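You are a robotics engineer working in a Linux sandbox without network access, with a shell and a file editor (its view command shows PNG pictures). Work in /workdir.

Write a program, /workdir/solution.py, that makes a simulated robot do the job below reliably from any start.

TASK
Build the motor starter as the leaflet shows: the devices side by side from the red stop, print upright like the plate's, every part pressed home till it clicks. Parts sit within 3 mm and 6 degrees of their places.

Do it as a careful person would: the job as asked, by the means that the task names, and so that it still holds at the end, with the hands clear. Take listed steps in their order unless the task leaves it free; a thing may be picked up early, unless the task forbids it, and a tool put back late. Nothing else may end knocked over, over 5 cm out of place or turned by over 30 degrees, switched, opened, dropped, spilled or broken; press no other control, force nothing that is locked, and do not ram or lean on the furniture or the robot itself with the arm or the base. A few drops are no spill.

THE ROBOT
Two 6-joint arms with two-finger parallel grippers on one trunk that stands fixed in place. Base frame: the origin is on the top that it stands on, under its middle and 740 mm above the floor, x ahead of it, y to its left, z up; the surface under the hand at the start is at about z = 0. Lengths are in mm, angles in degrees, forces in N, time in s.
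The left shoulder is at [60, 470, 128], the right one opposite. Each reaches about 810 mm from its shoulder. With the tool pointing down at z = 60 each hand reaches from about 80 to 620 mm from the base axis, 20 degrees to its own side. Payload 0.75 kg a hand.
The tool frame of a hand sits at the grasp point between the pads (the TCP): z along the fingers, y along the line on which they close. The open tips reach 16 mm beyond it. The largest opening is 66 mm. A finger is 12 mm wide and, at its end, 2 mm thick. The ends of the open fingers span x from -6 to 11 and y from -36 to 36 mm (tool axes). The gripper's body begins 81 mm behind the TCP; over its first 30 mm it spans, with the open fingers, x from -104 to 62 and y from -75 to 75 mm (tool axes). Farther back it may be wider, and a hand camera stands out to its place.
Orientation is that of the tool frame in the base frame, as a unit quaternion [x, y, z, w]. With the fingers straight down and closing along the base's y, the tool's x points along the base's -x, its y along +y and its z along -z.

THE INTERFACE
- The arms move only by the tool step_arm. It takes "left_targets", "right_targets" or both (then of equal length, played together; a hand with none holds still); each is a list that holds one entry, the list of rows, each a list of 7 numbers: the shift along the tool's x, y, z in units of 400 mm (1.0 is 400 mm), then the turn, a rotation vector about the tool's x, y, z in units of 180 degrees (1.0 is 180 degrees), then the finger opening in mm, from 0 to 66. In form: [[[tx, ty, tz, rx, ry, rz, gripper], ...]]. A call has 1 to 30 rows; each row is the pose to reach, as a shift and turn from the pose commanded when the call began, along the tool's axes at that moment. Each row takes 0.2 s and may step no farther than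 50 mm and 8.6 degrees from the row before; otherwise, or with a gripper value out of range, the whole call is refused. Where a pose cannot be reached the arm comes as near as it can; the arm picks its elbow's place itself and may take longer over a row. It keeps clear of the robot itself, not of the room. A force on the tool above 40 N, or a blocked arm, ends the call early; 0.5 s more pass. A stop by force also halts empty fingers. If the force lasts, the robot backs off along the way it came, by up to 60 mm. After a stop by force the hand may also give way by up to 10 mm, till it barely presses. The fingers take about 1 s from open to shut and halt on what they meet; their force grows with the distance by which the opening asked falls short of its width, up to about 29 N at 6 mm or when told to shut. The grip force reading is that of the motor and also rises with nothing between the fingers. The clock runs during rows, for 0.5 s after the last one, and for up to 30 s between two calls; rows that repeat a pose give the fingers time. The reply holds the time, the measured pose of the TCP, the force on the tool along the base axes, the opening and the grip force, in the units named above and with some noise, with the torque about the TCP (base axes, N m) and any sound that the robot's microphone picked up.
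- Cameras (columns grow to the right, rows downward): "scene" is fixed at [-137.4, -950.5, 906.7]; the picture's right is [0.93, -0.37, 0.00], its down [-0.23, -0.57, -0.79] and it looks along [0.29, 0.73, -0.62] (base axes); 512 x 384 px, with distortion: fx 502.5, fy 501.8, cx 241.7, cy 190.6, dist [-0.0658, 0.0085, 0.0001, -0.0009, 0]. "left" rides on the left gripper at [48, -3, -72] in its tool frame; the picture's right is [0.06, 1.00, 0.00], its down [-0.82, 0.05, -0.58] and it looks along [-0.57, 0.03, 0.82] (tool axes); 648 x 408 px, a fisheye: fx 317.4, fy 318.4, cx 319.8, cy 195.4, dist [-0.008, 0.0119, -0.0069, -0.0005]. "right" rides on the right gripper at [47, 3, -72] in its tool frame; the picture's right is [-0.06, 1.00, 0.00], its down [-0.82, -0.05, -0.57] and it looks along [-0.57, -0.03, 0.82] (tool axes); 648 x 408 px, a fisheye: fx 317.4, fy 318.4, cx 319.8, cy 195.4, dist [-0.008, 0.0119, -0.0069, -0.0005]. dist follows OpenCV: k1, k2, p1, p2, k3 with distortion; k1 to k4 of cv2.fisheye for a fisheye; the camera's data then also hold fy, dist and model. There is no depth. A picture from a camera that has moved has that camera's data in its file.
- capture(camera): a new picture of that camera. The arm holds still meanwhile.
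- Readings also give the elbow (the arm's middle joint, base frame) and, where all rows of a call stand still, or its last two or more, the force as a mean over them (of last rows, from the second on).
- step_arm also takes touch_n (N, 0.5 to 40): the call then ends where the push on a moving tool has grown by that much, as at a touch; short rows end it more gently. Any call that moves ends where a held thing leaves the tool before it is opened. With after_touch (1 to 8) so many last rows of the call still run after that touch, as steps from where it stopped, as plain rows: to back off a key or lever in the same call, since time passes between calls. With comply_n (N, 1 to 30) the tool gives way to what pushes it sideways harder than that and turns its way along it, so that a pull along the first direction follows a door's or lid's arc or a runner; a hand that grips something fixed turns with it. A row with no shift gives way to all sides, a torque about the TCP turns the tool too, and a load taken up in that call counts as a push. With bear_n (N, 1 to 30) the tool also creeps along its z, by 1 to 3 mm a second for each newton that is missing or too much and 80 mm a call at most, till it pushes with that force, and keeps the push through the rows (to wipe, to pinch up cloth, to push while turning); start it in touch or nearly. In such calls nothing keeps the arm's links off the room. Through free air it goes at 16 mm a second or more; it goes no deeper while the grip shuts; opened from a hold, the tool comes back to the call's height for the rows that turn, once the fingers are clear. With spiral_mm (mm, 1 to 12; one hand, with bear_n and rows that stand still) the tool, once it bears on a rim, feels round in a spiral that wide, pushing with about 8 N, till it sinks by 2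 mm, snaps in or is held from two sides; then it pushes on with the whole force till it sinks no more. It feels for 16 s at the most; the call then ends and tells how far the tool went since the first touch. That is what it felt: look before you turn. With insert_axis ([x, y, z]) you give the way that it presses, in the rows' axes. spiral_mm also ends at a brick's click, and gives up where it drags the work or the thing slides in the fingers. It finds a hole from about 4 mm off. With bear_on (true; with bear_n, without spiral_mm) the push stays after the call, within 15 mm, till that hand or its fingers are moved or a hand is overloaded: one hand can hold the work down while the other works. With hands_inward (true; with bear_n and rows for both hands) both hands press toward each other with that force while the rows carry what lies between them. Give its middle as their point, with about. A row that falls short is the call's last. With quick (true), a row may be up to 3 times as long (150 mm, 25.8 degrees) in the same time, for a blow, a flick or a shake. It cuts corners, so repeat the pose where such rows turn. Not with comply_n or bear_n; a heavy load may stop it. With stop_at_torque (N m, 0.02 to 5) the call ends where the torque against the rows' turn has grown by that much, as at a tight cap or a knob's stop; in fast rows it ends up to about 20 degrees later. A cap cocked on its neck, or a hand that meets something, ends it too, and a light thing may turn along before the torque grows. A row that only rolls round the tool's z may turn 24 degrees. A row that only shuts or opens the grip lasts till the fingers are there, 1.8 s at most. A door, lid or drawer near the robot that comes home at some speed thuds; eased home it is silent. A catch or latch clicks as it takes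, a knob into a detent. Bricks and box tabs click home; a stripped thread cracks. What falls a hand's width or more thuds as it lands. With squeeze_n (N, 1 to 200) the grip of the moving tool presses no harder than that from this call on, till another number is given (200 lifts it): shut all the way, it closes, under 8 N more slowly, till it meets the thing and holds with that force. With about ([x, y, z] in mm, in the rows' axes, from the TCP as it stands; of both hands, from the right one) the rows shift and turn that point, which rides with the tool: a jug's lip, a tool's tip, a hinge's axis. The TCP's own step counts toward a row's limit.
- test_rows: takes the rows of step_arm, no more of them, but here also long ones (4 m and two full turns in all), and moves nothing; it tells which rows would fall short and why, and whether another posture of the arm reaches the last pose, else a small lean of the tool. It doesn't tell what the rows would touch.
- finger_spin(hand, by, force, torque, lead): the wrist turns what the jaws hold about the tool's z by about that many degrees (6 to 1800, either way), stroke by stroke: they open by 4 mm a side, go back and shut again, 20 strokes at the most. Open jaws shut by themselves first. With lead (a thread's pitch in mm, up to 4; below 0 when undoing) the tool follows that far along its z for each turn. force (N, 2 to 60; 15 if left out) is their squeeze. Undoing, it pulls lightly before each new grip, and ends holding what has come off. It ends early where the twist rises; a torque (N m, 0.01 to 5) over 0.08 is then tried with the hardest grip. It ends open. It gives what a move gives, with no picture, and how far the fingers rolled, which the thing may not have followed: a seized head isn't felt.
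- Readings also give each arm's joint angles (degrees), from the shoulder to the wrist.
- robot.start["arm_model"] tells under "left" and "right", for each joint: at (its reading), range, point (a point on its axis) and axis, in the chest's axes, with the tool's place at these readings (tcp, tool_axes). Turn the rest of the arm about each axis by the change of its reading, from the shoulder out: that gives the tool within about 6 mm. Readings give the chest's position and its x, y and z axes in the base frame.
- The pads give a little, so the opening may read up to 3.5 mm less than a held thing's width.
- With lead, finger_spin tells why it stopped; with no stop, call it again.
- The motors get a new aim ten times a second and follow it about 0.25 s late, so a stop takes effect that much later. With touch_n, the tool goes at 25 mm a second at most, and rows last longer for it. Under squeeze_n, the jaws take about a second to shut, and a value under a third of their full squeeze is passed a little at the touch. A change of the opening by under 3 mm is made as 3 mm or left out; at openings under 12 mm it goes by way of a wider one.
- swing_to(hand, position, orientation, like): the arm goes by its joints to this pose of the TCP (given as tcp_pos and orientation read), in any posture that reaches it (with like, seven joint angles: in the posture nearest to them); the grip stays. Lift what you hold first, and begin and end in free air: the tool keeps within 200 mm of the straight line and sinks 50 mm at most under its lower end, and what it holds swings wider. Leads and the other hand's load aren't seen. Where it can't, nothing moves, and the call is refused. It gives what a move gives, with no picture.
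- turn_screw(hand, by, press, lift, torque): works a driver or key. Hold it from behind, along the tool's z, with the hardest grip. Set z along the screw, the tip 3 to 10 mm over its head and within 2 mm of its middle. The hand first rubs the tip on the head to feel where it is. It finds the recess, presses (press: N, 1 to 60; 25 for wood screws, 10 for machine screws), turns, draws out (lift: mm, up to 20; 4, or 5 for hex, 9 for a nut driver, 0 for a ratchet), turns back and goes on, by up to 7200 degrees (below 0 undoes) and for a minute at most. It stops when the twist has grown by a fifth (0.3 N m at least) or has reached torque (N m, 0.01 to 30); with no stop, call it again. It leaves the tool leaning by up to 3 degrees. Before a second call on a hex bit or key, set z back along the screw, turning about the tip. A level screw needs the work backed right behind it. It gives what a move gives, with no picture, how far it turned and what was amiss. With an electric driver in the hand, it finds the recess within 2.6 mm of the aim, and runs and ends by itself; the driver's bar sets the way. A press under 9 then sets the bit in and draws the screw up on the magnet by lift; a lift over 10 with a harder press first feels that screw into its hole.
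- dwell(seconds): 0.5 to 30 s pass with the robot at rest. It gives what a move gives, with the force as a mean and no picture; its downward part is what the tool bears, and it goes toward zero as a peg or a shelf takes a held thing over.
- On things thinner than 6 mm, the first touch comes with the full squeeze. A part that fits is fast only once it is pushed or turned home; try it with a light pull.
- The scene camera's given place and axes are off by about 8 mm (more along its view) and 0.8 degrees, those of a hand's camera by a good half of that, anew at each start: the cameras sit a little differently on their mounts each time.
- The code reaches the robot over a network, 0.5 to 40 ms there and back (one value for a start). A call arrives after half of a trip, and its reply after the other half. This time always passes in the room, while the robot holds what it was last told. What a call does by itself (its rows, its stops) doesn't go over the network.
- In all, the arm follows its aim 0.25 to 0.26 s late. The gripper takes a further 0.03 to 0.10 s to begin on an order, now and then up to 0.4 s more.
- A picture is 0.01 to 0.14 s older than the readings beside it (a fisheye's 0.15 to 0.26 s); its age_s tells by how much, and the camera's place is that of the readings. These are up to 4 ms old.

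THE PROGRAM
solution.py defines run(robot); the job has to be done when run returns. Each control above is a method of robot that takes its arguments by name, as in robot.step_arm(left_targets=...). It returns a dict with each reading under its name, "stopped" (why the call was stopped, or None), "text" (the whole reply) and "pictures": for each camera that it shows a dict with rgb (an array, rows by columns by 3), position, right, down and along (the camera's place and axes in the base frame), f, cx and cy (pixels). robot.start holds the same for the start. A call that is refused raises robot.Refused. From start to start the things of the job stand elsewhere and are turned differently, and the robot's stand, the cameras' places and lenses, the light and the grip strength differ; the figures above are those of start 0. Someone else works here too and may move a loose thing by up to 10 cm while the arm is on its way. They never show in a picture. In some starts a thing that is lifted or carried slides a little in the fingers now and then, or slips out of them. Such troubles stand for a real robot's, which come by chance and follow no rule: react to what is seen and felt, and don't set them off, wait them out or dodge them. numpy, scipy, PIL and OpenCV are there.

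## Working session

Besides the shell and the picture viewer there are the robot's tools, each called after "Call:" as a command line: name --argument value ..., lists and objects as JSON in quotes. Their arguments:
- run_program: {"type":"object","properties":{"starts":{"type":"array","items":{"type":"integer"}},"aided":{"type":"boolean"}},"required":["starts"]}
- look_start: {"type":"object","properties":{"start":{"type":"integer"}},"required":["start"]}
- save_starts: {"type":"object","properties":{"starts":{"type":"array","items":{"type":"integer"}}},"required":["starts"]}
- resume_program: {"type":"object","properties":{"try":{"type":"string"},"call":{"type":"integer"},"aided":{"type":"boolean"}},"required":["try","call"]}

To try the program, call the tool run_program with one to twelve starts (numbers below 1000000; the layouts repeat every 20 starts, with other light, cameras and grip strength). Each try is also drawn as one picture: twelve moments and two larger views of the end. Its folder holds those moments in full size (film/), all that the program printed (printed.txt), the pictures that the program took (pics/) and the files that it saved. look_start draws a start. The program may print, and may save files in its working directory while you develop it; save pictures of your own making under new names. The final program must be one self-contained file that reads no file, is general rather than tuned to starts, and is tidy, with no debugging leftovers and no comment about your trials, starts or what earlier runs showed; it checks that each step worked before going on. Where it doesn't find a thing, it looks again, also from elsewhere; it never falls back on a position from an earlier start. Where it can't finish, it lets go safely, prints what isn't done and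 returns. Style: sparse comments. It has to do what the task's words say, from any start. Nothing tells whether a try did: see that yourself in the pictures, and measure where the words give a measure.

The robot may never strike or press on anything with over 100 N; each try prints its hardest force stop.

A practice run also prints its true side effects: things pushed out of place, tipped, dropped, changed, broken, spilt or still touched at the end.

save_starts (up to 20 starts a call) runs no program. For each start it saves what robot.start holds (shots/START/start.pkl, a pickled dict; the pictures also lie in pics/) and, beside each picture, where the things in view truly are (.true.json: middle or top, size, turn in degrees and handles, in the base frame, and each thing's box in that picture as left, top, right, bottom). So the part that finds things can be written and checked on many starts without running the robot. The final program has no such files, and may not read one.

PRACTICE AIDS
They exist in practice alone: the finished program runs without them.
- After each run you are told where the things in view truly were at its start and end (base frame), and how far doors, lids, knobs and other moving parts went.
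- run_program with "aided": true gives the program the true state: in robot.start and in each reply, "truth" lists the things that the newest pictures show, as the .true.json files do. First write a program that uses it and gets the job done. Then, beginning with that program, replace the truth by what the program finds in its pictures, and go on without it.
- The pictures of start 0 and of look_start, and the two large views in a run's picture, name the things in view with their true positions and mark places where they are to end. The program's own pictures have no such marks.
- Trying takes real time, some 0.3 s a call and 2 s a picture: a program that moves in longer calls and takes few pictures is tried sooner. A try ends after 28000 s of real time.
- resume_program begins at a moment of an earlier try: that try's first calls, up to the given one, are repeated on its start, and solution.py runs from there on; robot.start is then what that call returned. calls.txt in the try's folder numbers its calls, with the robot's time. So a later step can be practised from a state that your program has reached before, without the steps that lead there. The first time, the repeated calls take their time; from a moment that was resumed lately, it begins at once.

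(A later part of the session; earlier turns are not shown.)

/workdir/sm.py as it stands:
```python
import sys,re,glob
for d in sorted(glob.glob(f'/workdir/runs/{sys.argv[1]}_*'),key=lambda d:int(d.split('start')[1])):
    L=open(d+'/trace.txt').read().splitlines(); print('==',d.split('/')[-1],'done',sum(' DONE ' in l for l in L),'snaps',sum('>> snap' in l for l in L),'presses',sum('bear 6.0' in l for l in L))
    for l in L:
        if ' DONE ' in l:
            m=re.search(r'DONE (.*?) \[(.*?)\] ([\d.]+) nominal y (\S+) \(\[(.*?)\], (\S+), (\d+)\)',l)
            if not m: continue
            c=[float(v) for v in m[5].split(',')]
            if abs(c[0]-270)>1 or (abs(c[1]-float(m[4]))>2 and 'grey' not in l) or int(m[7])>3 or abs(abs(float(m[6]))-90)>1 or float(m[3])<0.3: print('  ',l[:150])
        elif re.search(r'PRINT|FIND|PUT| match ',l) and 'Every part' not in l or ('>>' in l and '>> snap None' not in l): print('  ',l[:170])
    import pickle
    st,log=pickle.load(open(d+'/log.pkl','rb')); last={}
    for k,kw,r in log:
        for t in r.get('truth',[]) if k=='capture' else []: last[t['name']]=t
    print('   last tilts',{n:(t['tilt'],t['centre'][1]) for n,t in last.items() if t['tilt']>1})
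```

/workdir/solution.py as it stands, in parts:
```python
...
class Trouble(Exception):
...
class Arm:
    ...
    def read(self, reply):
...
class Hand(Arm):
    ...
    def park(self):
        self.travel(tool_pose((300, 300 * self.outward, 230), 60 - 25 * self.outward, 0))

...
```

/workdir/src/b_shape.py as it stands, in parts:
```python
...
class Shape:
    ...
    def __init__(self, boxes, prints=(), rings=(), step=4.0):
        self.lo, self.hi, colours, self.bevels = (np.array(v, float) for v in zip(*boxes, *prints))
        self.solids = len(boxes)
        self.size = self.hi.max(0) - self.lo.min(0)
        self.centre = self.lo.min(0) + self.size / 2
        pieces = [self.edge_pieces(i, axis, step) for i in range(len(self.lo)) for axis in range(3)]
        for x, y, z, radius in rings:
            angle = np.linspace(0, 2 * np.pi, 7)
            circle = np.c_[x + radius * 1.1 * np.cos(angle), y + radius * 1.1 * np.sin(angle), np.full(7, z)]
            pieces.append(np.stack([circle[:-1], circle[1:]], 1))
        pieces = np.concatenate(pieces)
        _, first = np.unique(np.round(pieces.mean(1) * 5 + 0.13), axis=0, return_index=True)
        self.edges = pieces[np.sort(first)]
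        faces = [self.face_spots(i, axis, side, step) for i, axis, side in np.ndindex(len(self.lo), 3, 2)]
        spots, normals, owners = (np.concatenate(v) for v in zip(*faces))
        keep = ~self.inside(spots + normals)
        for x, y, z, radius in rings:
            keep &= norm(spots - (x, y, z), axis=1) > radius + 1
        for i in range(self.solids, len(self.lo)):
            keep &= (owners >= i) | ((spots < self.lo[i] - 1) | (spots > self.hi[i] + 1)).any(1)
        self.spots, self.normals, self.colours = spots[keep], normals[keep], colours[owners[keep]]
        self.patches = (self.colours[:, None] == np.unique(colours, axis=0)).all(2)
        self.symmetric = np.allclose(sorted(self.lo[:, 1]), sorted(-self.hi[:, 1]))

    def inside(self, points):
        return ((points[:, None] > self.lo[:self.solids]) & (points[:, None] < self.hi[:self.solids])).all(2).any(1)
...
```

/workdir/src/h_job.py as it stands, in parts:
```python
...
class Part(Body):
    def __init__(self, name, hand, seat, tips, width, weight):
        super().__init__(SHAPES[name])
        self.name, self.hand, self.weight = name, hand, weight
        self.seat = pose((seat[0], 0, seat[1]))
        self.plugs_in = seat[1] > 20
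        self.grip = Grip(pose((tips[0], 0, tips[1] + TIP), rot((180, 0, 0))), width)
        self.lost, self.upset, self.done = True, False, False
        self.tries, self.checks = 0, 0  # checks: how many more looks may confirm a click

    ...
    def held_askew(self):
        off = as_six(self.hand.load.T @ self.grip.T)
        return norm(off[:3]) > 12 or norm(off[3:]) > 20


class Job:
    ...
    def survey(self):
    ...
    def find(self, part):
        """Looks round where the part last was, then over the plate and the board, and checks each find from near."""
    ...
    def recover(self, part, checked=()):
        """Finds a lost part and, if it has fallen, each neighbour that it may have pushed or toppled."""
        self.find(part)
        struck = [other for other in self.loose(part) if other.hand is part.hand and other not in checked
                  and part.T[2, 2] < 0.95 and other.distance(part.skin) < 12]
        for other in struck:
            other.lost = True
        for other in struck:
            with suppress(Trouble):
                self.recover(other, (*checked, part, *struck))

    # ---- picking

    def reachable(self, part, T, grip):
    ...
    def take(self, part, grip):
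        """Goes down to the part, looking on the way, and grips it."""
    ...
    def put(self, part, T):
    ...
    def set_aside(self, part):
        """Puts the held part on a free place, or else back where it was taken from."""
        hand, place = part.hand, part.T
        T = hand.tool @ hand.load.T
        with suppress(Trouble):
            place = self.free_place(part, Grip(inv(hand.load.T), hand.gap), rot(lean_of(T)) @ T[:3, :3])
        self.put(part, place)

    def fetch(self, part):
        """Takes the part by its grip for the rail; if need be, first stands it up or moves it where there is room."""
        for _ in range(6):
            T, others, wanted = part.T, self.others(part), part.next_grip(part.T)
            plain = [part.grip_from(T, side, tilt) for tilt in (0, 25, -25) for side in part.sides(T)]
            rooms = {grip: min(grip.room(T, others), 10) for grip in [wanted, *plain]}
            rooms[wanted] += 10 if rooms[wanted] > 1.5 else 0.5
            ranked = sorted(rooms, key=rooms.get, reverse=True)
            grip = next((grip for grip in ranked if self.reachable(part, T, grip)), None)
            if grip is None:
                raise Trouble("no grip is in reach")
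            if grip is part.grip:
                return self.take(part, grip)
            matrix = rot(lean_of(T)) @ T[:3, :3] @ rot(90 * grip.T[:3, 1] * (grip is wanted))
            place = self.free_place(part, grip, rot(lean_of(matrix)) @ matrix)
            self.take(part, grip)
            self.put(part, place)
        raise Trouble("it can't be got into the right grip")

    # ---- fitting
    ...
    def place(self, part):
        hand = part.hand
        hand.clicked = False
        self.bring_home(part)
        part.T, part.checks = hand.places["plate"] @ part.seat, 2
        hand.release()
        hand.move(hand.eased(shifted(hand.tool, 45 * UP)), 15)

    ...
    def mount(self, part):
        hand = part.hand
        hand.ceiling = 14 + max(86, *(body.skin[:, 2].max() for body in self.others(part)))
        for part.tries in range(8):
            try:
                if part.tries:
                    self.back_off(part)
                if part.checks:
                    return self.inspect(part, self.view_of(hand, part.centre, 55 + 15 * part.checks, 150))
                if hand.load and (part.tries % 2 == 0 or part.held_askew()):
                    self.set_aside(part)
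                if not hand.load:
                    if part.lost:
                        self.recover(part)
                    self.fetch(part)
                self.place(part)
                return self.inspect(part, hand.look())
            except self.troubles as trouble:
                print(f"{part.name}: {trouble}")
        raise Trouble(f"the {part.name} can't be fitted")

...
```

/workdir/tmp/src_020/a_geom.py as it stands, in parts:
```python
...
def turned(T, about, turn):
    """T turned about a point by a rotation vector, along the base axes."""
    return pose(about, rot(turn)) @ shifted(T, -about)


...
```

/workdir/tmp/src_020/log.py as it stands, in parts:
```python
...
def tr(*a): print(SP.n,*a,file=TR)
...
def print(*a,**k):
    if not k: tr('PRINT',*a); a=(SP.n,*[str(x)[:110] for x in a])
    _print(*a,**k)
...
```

```bash
cd /workdir && python3 sm.py 023 | cut -c1-200
```

```text
== 023_start2 done 2 snaps 2 presses 3
   38 PRINT LEANT timer
   38 FIND timer [388.4 356.   41.2]
   42  match 100 0.62 (array([387.2, 332.4,  37.7]), array([ 36.5,  36.6, -84. ])) ([381.0, 325.0, 36.0], -90.0, 49)
   46  match 0 0.66 (array([386.1, 332.6,  37. ]), array([ 36.4,  36.6, -83.8])) ([381.0, 325.0, 36.0], -90.0, 49)
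   46 FIND relay socket [392.  294.1  25.1]
   50  match 100 0.51 (array([389.7, 292.8,  27.2]), array([ 0.2, -0.5, 96.2])) ([384.0, 286.0, 27.0], -85.0, 0)
   54  match 0 0.57 (array([389.9, 292.8,  26.7]), array([ 0.5, -0.2, 96.4])) ([384.0, 286.0, 27.0], -85.0, 0)
   64 PUT timer [372.  345.3   8.   -0.   -0.  -89.4]
   127 PRINT LEANT earth terminal
   127 FIND earth terminal [ 289.2 -249.2   33.4]
   131  match 100 0.80 (array([ 296.4, -276.2,   15.3]), array([ 68.4,  69.3, -68.2])) ([301.0, -272.0, 14.0], 91.0, 90)
   135  match 0 0.82 (array([ 297.2, -275.7,   15.8]), array([ 68.6,  69.4, -67.8])) ([301.0, -272.0, 14.0], 91.0, 90)
   135 FIND end stop [ 289.6 -304.6   28.5]
   139  match 100 0.85 (array([ 291.5, -328.1,   19. ]), array([ 67.4,  70.4, -67.2])) ([296.0, -324.0, 15.0], -76.0, 90)
   143  match 0 0.79 (array([ 291.3, -327.9,   18.3]), array([ 68.2,  70.7, -67.1])) ([296.0, -324.0, 15.0], -76.0, 90)
   154 PUT earth terminal [ 375.4 -325.8    8.     0.    -0.   -88.6]
   206 PRINT LEANT relay
   206 FIND relay [ 373.2 -277.7   28.9]
   210  match 100 0.98 (array([ 374.2, -294.9,   20.4]), array([ 64. ,  73. , -63.5])) ([379.0, -290.0, 19.0], 80.0, 90)
   214  match 0 0.99 (array([ 374.7, -295.3,   21.8]), array([ 64.6,  72.5, -64.5])) ([379.0, -290.0, 19.0], 80.0, 90)
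   224 PUT relay [ 375.4 -325.8    8.     0.     0.   -83.5]
   244 PUT relay [ 376.4 -325.5   12.     0.    -0.   -83.5]
   255 PRINT UPRIGHT relay
   257 PRINT Not done: circuit breaker, fuse holder, contactor, relay socket, grey terminal, grey terminal, grey terminal, blue terminal, end stop, fuse carrier, auxiliary b
   last tilts {'blue timer': (2, -30.0), 'end stop': (90, -324.0)}
== 023_start3 done 1 snaps 1 presses 1
   38 PRINT LEANT fuse carrier
   38 FIND fuse carrier [ 301.8 -360.3   22. ]
   42  match 100 0.53 (array([ 298.3, -367.4,   20.4]), array([  6.8, -11.5,  92.4])) ([290.0, -373.0, 14.0], 90.0, 90)
   46  match 0 0.86 (array([ 298.6, -370.6,   15.4]), array([ 67.1,  70.9, -66.4])) ([290.0, -373.0, 14.0], 90.0, 90)
   59 PUT fuse carrier [ 341.2 -361.1    8.     0.     0.  -176.5]
   77 PUT fuse carrier [ 346.3 -360.4   10.5   -0.     0.  -176.7]
   88 PRINT UPRIGHT fuse carrier
   101 PRINT LEANT marker
   101 FIND marker [ 383.7 -365.7   23.4]
   105  match 100 1.04 (array([ 380.6, -371.9,   13.6]), array([ 66. ,  71.1, -65.9])) ([372.0, -374.0, 12.0], 175.0, 90)
   109  match 0 1.03 (array([ 381.7, -372.8,   14.7]), array([ 66.7,  71.4, -66.2])) ([372.0, -374.0, 12.0], 175.0, 90)
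   121 PUT marker [ 386.1 -362.2    8.     0.    -0.  -176.1]
   140 PUT marker [ 387.9 -361.2   11.9   -0.    -0.  -175.7]
   151 PRINT UPRIGHT marker
   163 PRINT LEANT end stop
   163 FIND end stop [ 303.6 -300.5   29.5]
   167  match 100 0.86 (array([ 301. , -324.7,   19.1]), array([ 70.2,  68.7, -70.1])) ([292.0, -325.0, 15.0], -172.0, 90)
   171  match 0 0.78 (array([ 301.3, -323.3,   18.9]), array([ 69.9,  68.7, -70. ])) ([292.0, -325.0, 15.0], -172.0, 90)
   180 PUT end stop [ 340.3 -492.     7.    70.    68.8  -70. ]
   201 PUT end stop [ 296.2 -360.1    8.     0.     0.   179. ]
   239 PRINT Not done: circuit breaker, fuse holder, contactor, timer, relay socket, grey terminal, grey terminal, grey terminal, blue terminal, earth terminal, fuse carrier
   last tilts {}
== 023_start4 done 2 snaps 2 presses 2
   38 PRINT LEANT timer
   38 FIND timer [346.  357.5  41.7]
   42  match 100 0.62 (array([346.8, 329.6,  38.8]), array([ 34. ,  35.2, -82.8])) ([348.0, 334.0, 37.0], -87.0, 45)
   46  match 0 0.65 (array([347.1, 329.5,  38.3]), array([ 34.3,  35.6, -82.5])) ([348.0, 334.0, 37.0], -87.0, 45)
   46 FIND relay socket [350.7 294.8  27. ]
   50  match 100 0.52 (array([349.5, 293.7,  27.7]), array([-0.2, -0.6, 97.6])) ([351.0, 298.0, 27.0], -82.0, 0)
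   54  match 0 0.55 (array([349.9, 292.5,  27.7]), array([-0.2, -0.4, 97.9])) ([351.0, 298.0, 27.0], -82.0, 0)
   93 PRINT LEANT earth terminal
   93 FIND earth terminal [ 311.5 -242.2   33.7]
   97  match 100 0.83 (array([ 316.1, -267.2,   14.4]), array([ 67.5,  69.9, -67.6])) ([316.0, -272.0, 14.0], 91.0, 90)
   101  match 0 0.22 (array([ 318.1, -269.2,   17.1]), array([-39. ,  32.2,  85.8])) ([316.0, -272.0, 14.0], 91.0, 90)
   105  match 150 0.48 (array([ 316.4, -267.9,   16.4]), array([ 51.9,  41.9, -72.4])) ([316.0, -272.0, 14.0], 91.0, 90)
   109  match 0 0.42 (array([ 317.1, -267.8,   17.4]), array([ 50.4,  39.8, -74.1])) ([316.0, -272.0, 14.0], 91.0, 90)
   109 FIND end stop [ 313.2 -295.1   26.8]
   113  match 100 0.87 (array([ 316.4, -319.1,   18.4]), array([ 66.2,  71.1, -65.9])) ([315.0, -322.0, 15.0], -80.0, 90)
   117  match 0 0.80 (array([ 317.5, -318.8,   18.7]), array([ 65.8,  71.7, -65.6])) ([315.0, -322.0, 15.0], -80.0, 90)
   127 PUT earth terminal [ 304.6 -248.     8.    -0.    -0.   -89.8]
   135    >> None stopped in row 6 (right hand): the force on the tool passed its limit at 40 N (the readings are from after the stop); the commanded pose is now the measure
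   135 PRINT earth terminal: stopped in row 6 (right hand): the force on the tool passed its limit at 40 N (the readings are from after the stop); the commanded pose is now 
   137 PUT earth terminal [ 319.8 -242.5   12.3   57.9   55.6  -73. ]
   155 PUT earth terminal [ 304.6 -248.     8.    -0.    -0.   -88.8]
   196 PRINT trouble relay it isn't where it was
   199 PRINT Not done: circuit breaker, fuse holder, contactor, relay socket, grey terminal, grey terminal, grey terminal, blue terminal, end stop, fuse carrier, auxiliary b
   last tilts {'end stop': (90, -322.0)}
== 023_start6 done 1 snaps 1 presses 1
   30 PRINT trouble fuse carrier it isn't where it was
   44 PRINT LEANT marker
   44 FIND marker [ 407.  -353.6   21.3]
   48  match 100 1.05 (array([ 409.2, -365.5,   12.9]), array([ 63.7,  72.9, -63.3])) ([406.0, -369.0, 12.0], 92.0, 90)
   52  match 0 1.04 (array([ 409.4, -367.4,   14.2]), array([ 63.6,  72.5, -63.4])) ([406.0, -369.0, 12.0], 92.0, 90)
   62 PUT marker [ 365.  -359.6    8.    -0.     0.  -172.2]
   81 PUT marker [ 366.3 -359.    10.    -0.     0.  -172.8]
   92 PRINT UPRIGHT marker
   104 PRINT LEANT end stop
   104 FIND end stop [ 320.4 -300.2   28.3]
   108  match 100 0.88 (array([ 324.5, -313.4,   18.1]), array([ 65.6,  71.6, -64.9])) ([322.0, -315.0, 15.0], 91.0, 90)
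   112  match 0 0.81 (array([ 324.1, -314.6,   18.3]), array([ 65. ,  72.1, -64.7])) ([322.0, -315.0, 15.0], 91.0, 90)
   124 PUT end stop [ 409.9 -356.2    8.    -0.     0.  -174. ]
   164 PRINT Not done: circuit breaker, fuse holder, contactor, timer, relay socket, grey terminal, grey terminal, grey terminal, blue terminal, earth terminal, fuse carrier
   last tilts {}
== 023_start7 done 2 snaps 2 presses 9
   39 PRINT LEANT timer
   39 FIND timer [322.5 376.6  41.4]
   43  match 100 0.65 (array([325.2, 346.3,  38.3]), array([ 31. ,  36. , -76.9])) ([341.0, 343.0, 37.0], -84.0, 45)
   47  match 0 0.70 (array([325.2, 346.6,  38.1]), array([ 30.9,  36.4, -76.6])) ([341.0, 343.0, 37.0], -84.0, 45)
   47 FIND relay socket [330.7 316.1  27.1]
   51  match 100 0.56 (array([330.5, 311.9,  27.2]), array([ -0.5,  -0.7, 103.4])) ([346.0, 308.0, 27.0], -79.0, 0)
   55  match 0 0.59 (array([331.3, 311.4,  27.5]), array([  0.1,  -0.3, 103.6])) ([346.0, 308.0, 27.0], -79.0, 0)
   101 PRINT timer: it doesn't click
   136 PRINT timer: it doesn't click
   140 PUT timer [304.1 364.2   8.   -0.   -0.  -87.8]
   200 PRINT LEANT earth terminal
   200 FIND earth terminal [ 318.7 -255.7   32.8]
   204  match 100 0.85 (array([ 324.8, -283.7,   15.3]), array([ 68.6,  69.7, -68.1])) ([331.0, -284.0, 14.0], 90.0, 90)
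   208  match 0 0.41 (array([ 324.3, -283.1,   16. ]), array([ 45.6,  34.5, -78.4])) ([331.0, -284.0, 14.0], 90.0, 90)
   208 FIND end stop [ 317.5 -310.2   27.4]
   212  match 100 0.89 (array([ 321.3, -336.3,   18.3]), array([ 63.5,  72.9, -63.1])) ([327.0, -337.0, 15.0], 93.0, 90)
   216  match 0 0.83 (array([ 320.7, -336.8,   18.4]), array([ 63.7,  73.2, -63.1])) ([327.0, -337.0, 15.0], 93.0, 90)
   216 FIND fuse carrier [ 317.3 -370.1   20. ]
   220  match 100 0.81 (array([ 317.9, -370.5,   20.3]), array([ 0.1, -0.3, 93.4])) ([323.0, -372.0, 19.0], -87.0, 0)
   224  match 0 0.79 (array([ 318. , -370.7,   20.8]), array([ 0.3, -0.4, 93. ])) ([323.0, -372.0, 19.0], -87.0, 0)
   234 PUT earth terminal [ 402.5 -335.2    8.    -0.    -0.   -91.8]
   285 PRINT LEANT relay
   285 FIND relay [ 401.7 -287.    28.5]
   289  match 100 1.00 (array([ 403.9, -306.4,   20.1]), array([ 68.9,  70.2, -67.9])) ([409.0, -308.0, 19.0], -83.0, 90)
   293  match 0 1.00 (array([ 403.6, -307.5,   21.8]), array([-70.2,  68.3,  70.6])) ([409.0, -308.0, 19.0], -83.0, 90)
   306 PUT relay [ 357.5 -407.2    8.    -0.     0.   -88.5]
   326 PUT relay [ 358.7 -408.9   11.3    0.     0.   -87.8]
   337 PRINT UPRIGHT relay
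   339 PRINT Not done: circuit breaker, fuse holder, contactor, relay socket, grey terminal, grey terminal, grey terminal, blue terminal, end stop, fuse carrier, auxiliary b
   last tilts {'end stop': (90, -337.0), 'orange relay': (180, -409.0)}
== 023_start8 done 2 snaps 2 presses 2
   37 PRINT LEANT timer
   37 FIND timer [356.8 375.6  41.8]
   41  match 100 0.65 (array([358.1, 347.1,  38.7]), array([ 33.5,  35.3, -82.1])) ([355.0, 341.0, 37.0], -88.0, 45)
   45  match 0 0.66 (array([358. , 347.2,  37.8]), array([ 33.5,  35.8, -82. ])) ([355.0, 341.0, 37.0], -88.0, 45)
   45 FIND relay socket [360.5 313.5  26.3]
   49  match 100 0.56 (array([359.8, 310.4,  27.4]), array([-0.1, -0.5, 98.7])) ([357.0, 305.0, 27.0], -83.0, 0)
   53  match 0 0.58 (array([361.1, 310.4,  26.9]), array([-0.1, -0.2, 98.9])) ([357.0, 305.0, 27.0], -83.0, 0)
   92 PRINT LEANT earth terminal
   92 FIND earth terminal [ 293.3 -264.9   32.5]
   96  match 100 0.34 (array([ 292.3, -291.6,   19.6]), array([ 38. ,  30.4, -88.7])) ([300.0, -299.0, 14.0], 83.0, 90)
   100  match 0 0.38 (array([ 292.2, -291.9,   18.3]), array([ 40.1,  36.5, -88.7])) ([300.0, -299.0, 14.0], 83.0, 90)
   100 FIND end stop [ 284.3 -319.7   27.2]
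   104  match 100 0.85 (array([ 282.9, -337.1,   17.4]), array([ 73.5,  66.4, -73.3])) ([291.0, -341.0, 15.0], 79.0, 90)
   108  match 0 0.81 (array([ 282.8, -336.5,   17.7]), array([ 74. ,  66.9, -73.3])) ([291.0, -341.0, 15.0], 79.0, 90)
   118 PUT earth terminal [ 365.1 -356.1    8.    -0.    -0.   -95.1]
   166 PRINT LEANT relay
   166 FIND relay [ 370.  -307.8   28.1]
   170  match 100 1.00 (array([ 365.4, -322.1,   20.7]), array([-63.4,  72.4,  63.9])) ([375.0, -327.0, 19.0], -94.0, 90)
   174  match 0 0.99 (array([ 366.1, -322. ,   21.4]), array([ 74.6,  66. , -74.3])) ([375.0, -327.0, 19.0], -94.0, 90)
   186 PUT relay [ 370.  -320.4    8.    -0.    -0.   -97. ]
   205 PUT relay [ 370.6 -317.5   10.9   -0.     0.   -96.2]
   216 PRINT UPRIGHT relay
   218 PRINT Not done: circuit breaker, fuse holder, contactor, relay socket, grey terminal, grey terminal, grey terminal, blue terminal, end stop, fuse carrier, auxiliary b
   last tilts {'blue timer': (2, -32.0), 'end stop': (90, -341.0)}
```

```bash
cd /workdir && cat src/d_view.py
```

```text
# ---------------------------------------------------------------- pictures

FINGER_EDGES = (((8.0, 0.0, 16.2), (-1.7, 0.0, 16.2), 0.15, 0.85, 1),
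                ((8.0, 2.3, 16.2), (19.27, 26.66, -40.0), 0.05, 0.85, -1),
                ((-1.7, -0.05, 16.2), (-23.74, 6.05, -45.0), 0.03, 0.95, 1))
FINGER_OUTLINE = ((-38, 10, -84), (-1.7, 0, 16.2), (8, 0, 16.2), (8, 2.3, 16.2), (19.3, 26.7, -40),
                  (25, 30, -47), (26, 90, -47))
SHADE = (0.56, 0.6, 0.66)


def hues(rgb):
    """Colours in units in which about 1 tells two things apart; the table counts as (170, 170, 170)."""
    red, green, blue = np.moveaxis(np.asarray(rgb, np.float32), -1, 0)
    total = red + green + blue + 30
    return np.stack([(red - blue) / total / 0.06, (2 * green - red - blue) / total / 0.09, np.log(total) / 0.4], -1)


class View:
    """A hand camera's picture. tool is where the tool is believed to be, mount the camera's place on it."""

    def __init__(self, picture, tool, mount, gap):
        self.rgb, self.lens = picture["rgb"], picture
        self.tool, self.mount, self.gap = tool, mount, gap
        self.tones = cv2.GaussianBlur(16 * np.sqrt(self.rgb.astype(np.float32) + 10), (0, 0), 0.7)
        self.clear = self.clear_mask()
        shown = self.rgb[self.clear > 0][::7].astype(np.float32)
        table = shown[(shown.min(1) > 0.7 * shown.max(1)) & (shown.max(1) > 90)]
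        self.white = np.median(table, 0) if len(table) > 200 else np.full(3, 160, np.float32)
        self.hues = hues(cv2.GaussianBlur(self.rgb / self.white * 170, (0, 0), 1))
        self.grains = {}

    @property
    def camera(self):
        return self.tool @ self.mount

    def lens_map(self, points):
        radius = np.hypot(points[..., 0], points[..., 1]) + 1e-9
        angle = np.minimum(np.arctan2(radius, points[..., 2]), 1.5)
        scale = angle * np.polyval([*self.lens["dist"][3::-1], 1], angle ** 2) / radius
        return np.stack([self.lens["f"] * scale * points[..., 0] + self.lens["cx"],
                         self.lens["fy"] * scale * points[..., 1] + self.lens["cy"]], -1)

    def project(self, points):
        return self.lens_map(apply(inv(self.camera), points))

    def clear_mask(self):
        """Pixels that show neither the fingers nor the lens's dark border."""
        height, width = self.rgb.shape[:2]
        mask = np.zeros((height, width), np.uint8)
        cv2.circle(mask, (round(self.lens["cx"]), round(self.lens["cy"])), round(self.lens["f"] * 1.04), 1, -1)
        corners = np.array(FINGER_OUTLINE, float) + (0, self.gap / 2, 0)
        outline = np.concatenate([np.linspace(a, b, 12) for a, b in zip(corners, corners[1:])])
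        for side in (-1, 1):
            polygon = self.lens_map(apply(inv(self.mount), outline * (1, side, 1)))
            polygon = np.vstack([polygon, [width / 2 + side * width, 2 * height]])
            cv2.fillPoly(mask, [np.round(polygon).astype(np.int32)], 0)
        return cv2.erode(mask, np.ones((7, 7), np.uint8), borderValue=0).astype(np.float32)

    def baring(self, body):
        """A copy in which a held body counts as clear right up to the fingers."""
        points = apply(inv(self.tool) @ body.T, body.shape.edges.reshape(-1, 3))
        pixels = self.lens_map(apply(inv(self.mount), points[np.abs(points[:, 1]) < self.gap / 2 + 2]))
        view, mask = copy.copy(self), np.zeros_like(self.clear)
        if len(pixels):
            cv2.fillConvexPoly(mask, cv2.convexHull(np.round(pixels).astype(np.int32)), 1)
        view.clear, view.grains = np.maximum(self.clear, cv2.dilate(mask, np.ones((11, 11)))), {}
        return view

    def ignoring(self, bodies, others):
        """A copy that is blind along the edges of these bodies."""
        view = copy.copy(self)
        view.clear, view.grains = self.clear.copy(), {}
        lines = self.project(self.visible_edges(bodies, others))
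        cv2.polylines(view.clear, np.round(lines).astype(np.int32), False, 0, 5)
        return view

    def sample(self, image, pixels):
        places = np.asarray(pixels, np.float32).reshape(-1, 2)
        spare = -len(places) % 512
        places = np.pad(places, ((0, spare), (0, 0))).reshape(-1, 512, 2)
        values = cv2.remap(image, places, None, cv2.INTER_LINEAR).reshape(-1, *image.shape[2:])
        return values[:len(values) - spare].reshape(*np.shape(pixels)[:-1], *image.shape[2:])

    def unhidden(self, points, bodies):
        eye = self.camera[:3, 3]
        seen = np.ones(len(points), bool)
        for body in bodies:
            back = inv(body.T)
            far = norm(points[seen] - eye, axis=1)
            seen[seen] = body.shape.hits(apply(back, eye), apply(back, points[seen])) * far > far - 0.5
        return seen

    def grain(self, blur):
        """For each pixel: the doubled angle of the edges round it, as cosine and sine, and whether it is clear."""
        if blur not in self.grains:
            slope = cv2.Scharr(self.tones, -1, 1, 0) / 32 + 1j * cv2.Scharr(self.tones, -1, 0, 1) / 32
            grey = slope.mean(2, keepdims=True)
            doubled = grey[..., 0] ** 2 + ((slope - grey) ** 2).sum(2)
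            doubled *= self.clear / (np.abs(doubled) + 9)
            soft = cv2.GaussianBlur(np.dstack([doubled.real, doubled.imag]), (0, 0), blur)
            self.grains[blur] = np.dstack([soft * np.hypot(1, blur * 0.65), self.clear]).astype(np.float32)
        return self.grains[blur]

    def edge_peaks(self, ends, reach):
        """Looks across each projected edge piece; gives its normal, and the offsets and weights of the steps there."""
        along = ends[:, 1] - ends[:, 0]
        normal = along[:, ::-1] * (-1, 1) / norm(along, axis=1)[:, None]
        offsets = np.arange(-reach - 2, reach + 3)
        spots = ends[:, None, 0] + np.linspace(0.1, 0.9, 5)[:, None] * along[:, None]
        combs = spots[:, :, None] + offsets[:, None] * normal[:, None, None]
        profile = self.sample(self.tones, combs).mean(1)
        slope = (profile[:, 2:] - profile[:, :-2]) / 2
        grey = slope.mean(2)
        strength = np.sqrt(grey ** 2 + ((slope - grey[..., None]) ** 2).sum(2))
        left, middle, right = strength[:, :-2], strength[:, 1:-1], strength[:, 2:]
        peak = (middle > left) & (middle >= right) & (self.sample(self.clear, combs[:, 2, 2:-2]) > 0.5)
        place = offsets[2:-2] + np.clip((left - right) / np.minimum(2 * (left - 2 * middle + right), -1e-6), -1, 1)
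        return normal, place, np.where(peak, middle ** 2 / (middle ** 2 + 9), 0)

    def visible_edges(self, bodies, others, most=2000):
        edges = np.concatenate([apply(body.T, body.shape.edges) for body in bodies])
        edges = edges[thin(len(edges), most)]
        ends = self.project(edges)
        edges = edges[(norm(ends[:, 1] - ends[:, 0], axis=1) > 1.5) & (self.sample(self.clear, ends.mean(1)) > 0.99)]
        return edges[self.unhidden(edges.mean(1), [*bodies, *others])]


def thin(count, most):
    return np.unique(np.linspace(0, count - 1, min(count, most)).astype(int))


def likeness(view, body, others, shifts, blur, most):
    """For the body slid by each shift (x, y): how well its colours and its edges match, and the share that shows."""
    def slid(points):
        base = view.project(points)
        slopes = np.stack([view.project(points + step) - base for step in np.eye(3)[:2]])
        return (base + np.tensordot(shifts, slopes, 1)).astype(np.float32)

    shape, eye = body.shape, apply(inv(body.T), view.camera[:3, 3])
    sight = eye - shape.spots
    facing = (sight * shape.normals).sum(1) / norm(sight, axis=1)
    chosen = np.flatnonzero(np.arange(len(facing)) * 0.618 % 1 < facing * min(1, 8 * most / len(facing)))
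    chosen = chosen[view.unhidden(apply(body.T, shape.spots[chosen]), [body])]
    edges = view.visible_edges([body], others, 3 * most)
    if len(chosen) < 4 or len(edges) < 8:
        return np.zeros((3, len(shifts)))
    chosen, edges = chosen[thin(len(chosen), most)], edges[thin(len(edges), most)]
    expected = hues(shape.colours[chosen] * np.where(shape.normals[chosen] @ body.T[2:3, :3].T > 0.5, 1, SHADE))
    vivid, dark = norm(expected[:, :2], axis=1), np.maximum(0, 13.5 - expected[:, 2])
    leeway = 1 + (0.15 * vivid + 0.7 * dark)[:, None] * (1, 1, 0)
    spots = apply(body.T, shape.spots[chosen])
    pixels = slid(spots)
    distance = (((view.sample(view.hues, pixels) - expected) / leeway.astype(np.float32)) ** 2).sum(2)
    clear = view.sample(view.clear, pixels) * view.unhidden(spots, others)
    alike, patches = clear / (1 + (distance / 2) ** 2), shape.patches[chosen]
    worst = ((alike @ patches + 0.5) / (clear @ patches + 0.5)).min(1)
    colour = alike.sum(1) / (clear.sum(1) + 0.5) * np.minimum(1, worst + 0.5)
    along = np.diff(view.project(edges), axis=1)[:, 0] @ (1, 1j)
    doubled = -(along / np.abs(along)) ** 2
    grain = view.sample(view.grain(blur), slid(edges.mean(1)))
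    edge = (grain[..., 0] * doubled.real + grain[..., 1] * doubled.imag).sum(1)
    return colour, edge / (0.7 * grain[..., 2].sum(1) + 0.3 * len(edges)), clear.mean(1)


def pooled(scores, shares):
    """The mean score of several views; less, where they show under half of the thing."""
    return (scores * shares).sum(0) / np.maximum(shares.sum(0), len(shares) / 2)


def best_of(matches):
    return max(matches, key=lambda match: match[0], default=(0.0, None))


def search(views, body, others, reach, yaws, step=2.2):
    """The best match within reach mm of the body, at these turns from it; step is in pixels."""
    pitch = step * min(norm(view.camera[:3, 3] - body.centre) / view.lens["f"] for view in views)
    ticks = np.arange(-round(reach / pitch), round(reach / pitch) + 1) * pitch
    shifts, matches = grid(ticks, ticks), []
    for yaw in yaws:
        guess = Body(body.shape, turned(body.T, body.centre, yaw * UP))
        colour, edge, share = np.stack([likeness(view, guess, others, shifts, 0.7 * step, 110) for view in views], 1)
        score = pooled(colour * (edge + 0.15), share)
        matches.append((score.max(), Body(body.shape, shifted(guess.T, (*shifts[score.argmax()], 0)))))
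    return best_of(matches)


class Fit:
    """Moves bodies as one till their edges lie on the picture's. spread is how far they may go (mm, degrees)."""

    def __init__(self, view, bodies, others, pivot, spread, reaches=(10, 5, 3)):
        self.six, self.support, self.count = np.zeros(6), 0.0, 0
        self.pivot = pivot
        prior = np.diag(1 / np.maximum(spread, 1e-4) ** 2)
        self.information = prior
        for reach in reaches:
            moved = [Body(body.shape, self.move @ body.T) for body in bodies]
            edges = view.visible_edges(moved, others)
            self.count = len(edges)
            if self.count < 8:
                self.support = 0.0
                return
            ends = view.project(edges)
            normal, place, weight = view.edge_peaks(ends, reach)
            weight *= np.minimum(norm(ends[:, 1] - ends[:, 0], axis=1) / 6, 1)[:, None] ** 0.5
            points = apply(inv(self.move), edges.mean(1))
            base = view.project(edges.mean(1))

            def offset(six):
                return ((view.project(apply(self.moved_by(six), points)) - base) * normal).sum(1)

            slopes = np.stack([offset(self.six + 0.01 * e) for e in np.eye(6)], 1) / 0.01
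            for width in np.geomspace(reach / 2, max(reach / 4, 0.7), 6):
                miss = place - offset(self.six)[:, None]
                belief = weight * np.exp(-0.5 * (miss / width) ** 2)
                trust = belief.sum(1) / (belief.sum(1) + 0.25)
                pull = (belief * miss).sum(1) / (belief.sum(1) + 1e-9)
                scaled = slopes.T * trust / (1.5 * width) ** 2
                self.information = scaled @ slopes + prior
                self.six = self.six + np.linalg.solve(self.information, scaled @ pull - prior @ self.six)
            self.support = float((belief.max(1)).mean())

    def moved_by(self, six):
        return self.pivot @ motion(six) @ inv(self.pivot)

    @property
    def move(self):
        return self.moved_by(self.six)


def judge(views, bodies, others):
    """The score of a thing, given as it was fitted in each view, and the best of those fits."""
    colour, edge, share = np.hstack([likeness(view, body, others, np.zeros((1, 2)), 1.2, 250)
                                     for view, body in zip(views, bodies)])
    return pooled(colour * edge, share), bodies[(colour * edge * share).argmax()]


def settle(views, body, others, reach, loose=False):
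    """Searches near a body and fits what it finds there. A loose fit also lets it lean and stand higher or lower."""
    _, body = search(views, body, others, reach, (-4, 0, 4))
    standing, leaning = ((4, 4, 1.5, 0.7, 0.7, 5), (5, 3), 1), ((6, 6, 6, 8, 8, 6), (14, 9, 5, 3), 0.85)
    matches = []
    for spread, reaches, odds in (standing, leaning) if loose else (standing,):
        fits = [Fit(view, [body], others, pose(body.centre), spread, reaches) for view in views]
        score, fitted = judge(views, [Body(body.shape, fit.move @ body.T) for fit in fits], others)
        matches.append((odds * score, fitted))
    return best_of(matches)


def scan(views, shape, cells, rests, others, loose=False):
    """The best match within 25 mm of any cell (x, y, floor), leaving out what is known to be something else."""
    found, shifts = [], grid(*[np.arange(-24, 25, 4.0)] * 2)
    for cell in cells:
        near = [other for other in others if other.distance(np.array([cell])) < 110]
        bodies = [Body(shape, shape.stood(rest, *cell)) for rest in rests]
        hints = (np.stack([likeness(view, body, near, shifts, 2.1, 30) for view in views], 1) for body in bodies[::8])
        if any(pooled(colour, share).max() > 0.3 for colour, _, share in hints):
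            matches = sorted((search(views, body, near, 26, [0], 3) for body in bodies), key=lambda match: -match[0])
            found += [match for match in matches[:1 + len(rests) // 8] if not any(map(match[1].overlaps, near))]
    found.sort(key=lambda match: -match[0])
    matches = [settle(views, body, others, 4, loose) for _, body in found[:3 + len(rests) // 8]]
    return best_of(match for match in matches if not any(map(match[1].overlaps, others)))


def in_hand(view, shape, held, expected):
    """Fits a held part, from many guesses if it shows badly. Gives its support and its pose in the tool."""
    def fitted(x, z, pitch):
        body = Body(shape, view.tool @ motion((x, 0, z, 0, pitch, 0)) @ held)
        fit = Fit(view.baring(body), [body], [], view.tool, (4, 1.5, 4, 1.5, 4, 2), (12, 6, 3))
        return fit.support, inv(view.tool) @ fit.move @ body.T

    best = fitted(0, 0, 0)
    if best[0] < 0.87 * expected:
        other = best_of(fitted(*slide) for slide in grid((-4, 0, 4), (-5, 0, 5, 10, 15), (-16, -8, 0, 8, 16)))
        best = other if other[0] > 1.08 * best[0] else best
    return best
```

```bash
cd /workdir && sed -n '/LEANT relay/,$p' runs/023_start7/trace.txt | cut -c1-170; cat pv.py; cat reg.py
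```

```text
285 PRINT LEANT relay
285 FIND relay [ 401.7 -287.    28.5]
289  match 100 1.00 (array([ 403.9, -306.4,   20.1]), array([ 68.9,  70.2, -67.9])) ([409.0, -308.0, 19.0], -83.0, 90)
293  match 0 1.00 (array([ 403.6, -307.5,   21.8]), array([-70.2,  68.3,  70.6])) ([409.0, -308.0, 19.0], -83.0, 90)
293  seen relay 1.00 [ 403.6 -307.5   21.8] [-68.2 -70.  -68.2] ([409.0, -308.0, 19.0], -83.0, 90)
296 TAKE relay [  10.1    0.    25.6   -0.  -140.    -0. ]
300  seen relay 0.52 [ 402.3 -308.2   22.1] [-68.7 -69.7 -68.7] ([409.0, -308.0, 19.0], -83.0, 90)
302  seen relay 0.46 [ 402.6 -308.9   21.4] [-68.5 -69.8 -68.5] ([409.0, -308.0, 19.0], -83.0, 90)
306 PUT relay [ 357.5 -407.2    8.    -0.     0.   -88.5]
318 TAKE relay std
321  seen relay 0.48 [ 359.  -408.2   27.5] [  0.    0.  -87.6] ([364.0, -410.0, 25.0], 92.0, 180)
323  seen relay 0.52 [ 358.7 -408.9   28.3] [  0.    0.  -87.8] ([364.0, -410.0, 25.0], 92.0, 180)
326 PUT relay [ 358.7 -408.9   11.3    0.     0.   -87.8]
337 PRINT UPRIGHT relay
339 PRINT Not done: circuit breaker, fuse holder, contactor, relay socket, grey terminal, grey terminal, grey terminal, blue terminal, end stop, fuse carrier, auxiliary b
import sys,pickle,numpy as np,cv2
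# usage: pv.py run:call,call run:call ...
ims=[]
for a in sys.argv[1:]:
    run,cs=a.split(':'); st,log=pickle.load(open(f'/workdir/runs/{run}/log.pkl','rb'))
    for c in map(int,cs.split(',')):
        k,kw,r=log[c-1]; im=np.ascontiguousarray(list(r['pictures'].values())[0]['rgb'][...,::-1]); im=cv2.resize(im,(486,306))
        cv2.putText(im,f'{run}:{c}',(5,15),0,0.5,(0,255,255),1); ims.append(im)
while len(ims)%3: ims.append(0*ims[0])
cv2.imwrite('/workdir/tmp/v.png',np.vstack([np.hstack(ims[i:i+3]) for i in range(0,len(ims),3)]))
import sys,pickle,numpy as np
run=sys.argv[1]
st,log=pickle.load(open(f'/workdir/runs/{run}/log.pkl','rb')); it=iter(log)
class Ref(Exception): pass
class R:
    start=st; Refused=Ref; n=0; worst=0
    def __getattr__(s,k):
        def f(**kw):
            kk,kw0,r=next(it); s.n+=1; assert kk==k,(kk,k,s.n)
            for a in kw:
                if a.endswith('targets'):
                    assert np.shape(kw[a])==np.shape(kw0[a]),s.n
                    s.worst=max(s.worst,np.abs(np.subtract(kw[a],kw0[a])).max())
            return r
        return f
G={}; exec(open('/workdir/solution.py').read(),G); r=R(); G['run'](r); print(run,r.n,len(log),r.worst)
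```

```bash
cd /workdir && python3 - <<'E'
s=open('src/h_job.py').read()
s=s.replace('''                self.recover(other, (*checked, part, *struck))
''','''                self.recover(other, (*checked, part, *struck))
        if struck:
            self.find(part)
''')
s=s.replace('''            self.take(part, grip)
            self.put(part, place)
        raise Trouble("it can't be got into the right grip")
''','''            self.take(part, grip)
            self.put(part, place)
            if grip is wanted and place[2, 2] > 0.7:  # its foot and its top show only now
                part.tipped = True
                self.find(part)
        raise Trouble("it can't be got into the right grip")
''')
s=s.replace("self.lost, self.upset, self.done = True, False, False","self.lost, self.upset, self.tipped, self.done = True, False, False, False")
s=s.replace('''                if hand.load and (part.tries % 2 == 0 or part.held_askew()):
                    self.set_aside(part)
''','''                if hand.load and part.held_askew():
                    self.set_aside(part)
                if hand.load and part.tries % 2 == 0:
                    self.set_aside(part)
                    if part.tipped and part.shape.plain:  # it may have been stood on its head
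                        part.T = turned(part.T, part.centre, 180 * part.T[:3, 1])
''')
open('src/h_job.py','w').write(s)
s=open('src/b_shape.py').read()
s=s.replace('''sorted(-self.hi[:, 1]))
''','''sorted(-self.hi[:, 1]))
        self.plain = np.allclose(sorted(self.lo[:, 2]), sorted(self.size[2] - self.hi[:, 2]), atol=1)  # top like foot
''')
open('src/b_shape.py','w').write(s)
E
cat > tmp/flip.py <<'E'

def build(self):
    self.survey(); y=self.parts[0].centre
    plan=PLANS[int(y[0]*100)%len(PLANS)]; H=None
    for i in plan:
        p=self.parts[i]
        if H and H is not p.hand: H.park()
        H=p.hand
        if p.plugs_in: p.T=turned(p.T,p.centre,180*p.T[:3,1]); tr('PRINT FLIPPED',p.name)
        try: self.mount(p)
        except Trouble as t: tr('PRINT trouble',p.name,t)
Job.build=build
PLANS=[[1,11,10,14],[1,4,11,13]]
E
./mk.sh src/[a-h]_*.py src/log.py tmp/flip.py; python3 -c "
G={}; exec(open('solution.py').read().split('import pickle, time')[0],G); print({k:v.plain for k,v in G['SHAPES'].items()})"; rm -f trace.txt; cat src/a_geom.py
```

```text
{'circuit breaker': False, 'fuse holder': False, 'contactor': False, 'timer': False, 'relay socket': False, 'grey terminal': False, 'blue terminal': False, 'earth terminal': False, 'end stop': False, 'fuse carrier': True, 'auxiliary block': False, 'relay': False, 'marker': False}
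"""Builds the motor starter: finds the parts with the hand cameras, sets them on the rail and clicks them home."""
import copy
import re
from contextlib import suppress

import cv2
import numpy as np
from scipy.optimize import least_squares
from scipy.spatial.transform import Rotation

norm = np.linalg.norm
UP = np.array([0.0, 0.0, 1.0])


# ---------------------------------------------------------------- geometry

def rot(vector):
    return Rotation.from_rotvec(np.asarray(vector, float), degrees=True).as_matrix()


def rotvec(matrix):
    return Rotation.from_matrix(matrix).as_rotvec(degrees=True)


def pose(position=(0, 0, 0), matrix=None):
    T = np.eye(4)
    T[:3, 3] = position
    if matrix is not None:
        T[:3, :3] = matrix
    return T


def flat(x, y, z, yaw):
    return pose((x, y, z), rot((0, 0, yaw)))


def inv(T):
    return np.linalg.inv(T)


def apply(T, points):
    return np.asarray(points, float) @ T[:3, :3].T + T[:3, 3]


def motion(six):
    return pose(six[:3], rot(six[3:]))


def as_six(T):
    return np.r_[T[:3, 3], rotvec(T[:3, :3])]


def yaw_of(T):
    return float(np.degrees(np.arctan2(T[1, 0], T[0, 0])))


def shifted(T, shift):
    return pose(shift) @ T


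def wrap(angle):
    return (angle + 180) % 360 - 180


def apart(A, B):
    """The shift and turn from pose B to pose A, along the base axes."""
    return np.r_[A[:3, 3] - B[:3, 3], rotvec(A[:3, :3] @ B[:3, :3].T)]


def turned(T, about, turn):
    """T turned about a point by a rotation vector, along the base axes."""
    return pose(about, rot(turn)) @ shifted(T, -about)


def lean_of(T):
    """The small turn that would make the steepest of T's axes plumb."""
    axis = T[:3, np.abs(T[2, :3]).argmax()]
    return np.degrees(np.cross(axis * np.sign(axis[2]), UP))


def grid(*ranges):
    return np.stack(np.meshgrid(*ranges), -1).reshape(-1, len(ranges))


def tool_pose(position, yaw=0.0, tilt=0.0):
    """Fingers down; at yaw 0 the camera is on the robot's side, and a tilt brings it over the fingers."""
    return pose(position, rot((0, 0, yaw)) @ rot((0, 180 + tilt, 0)))
```

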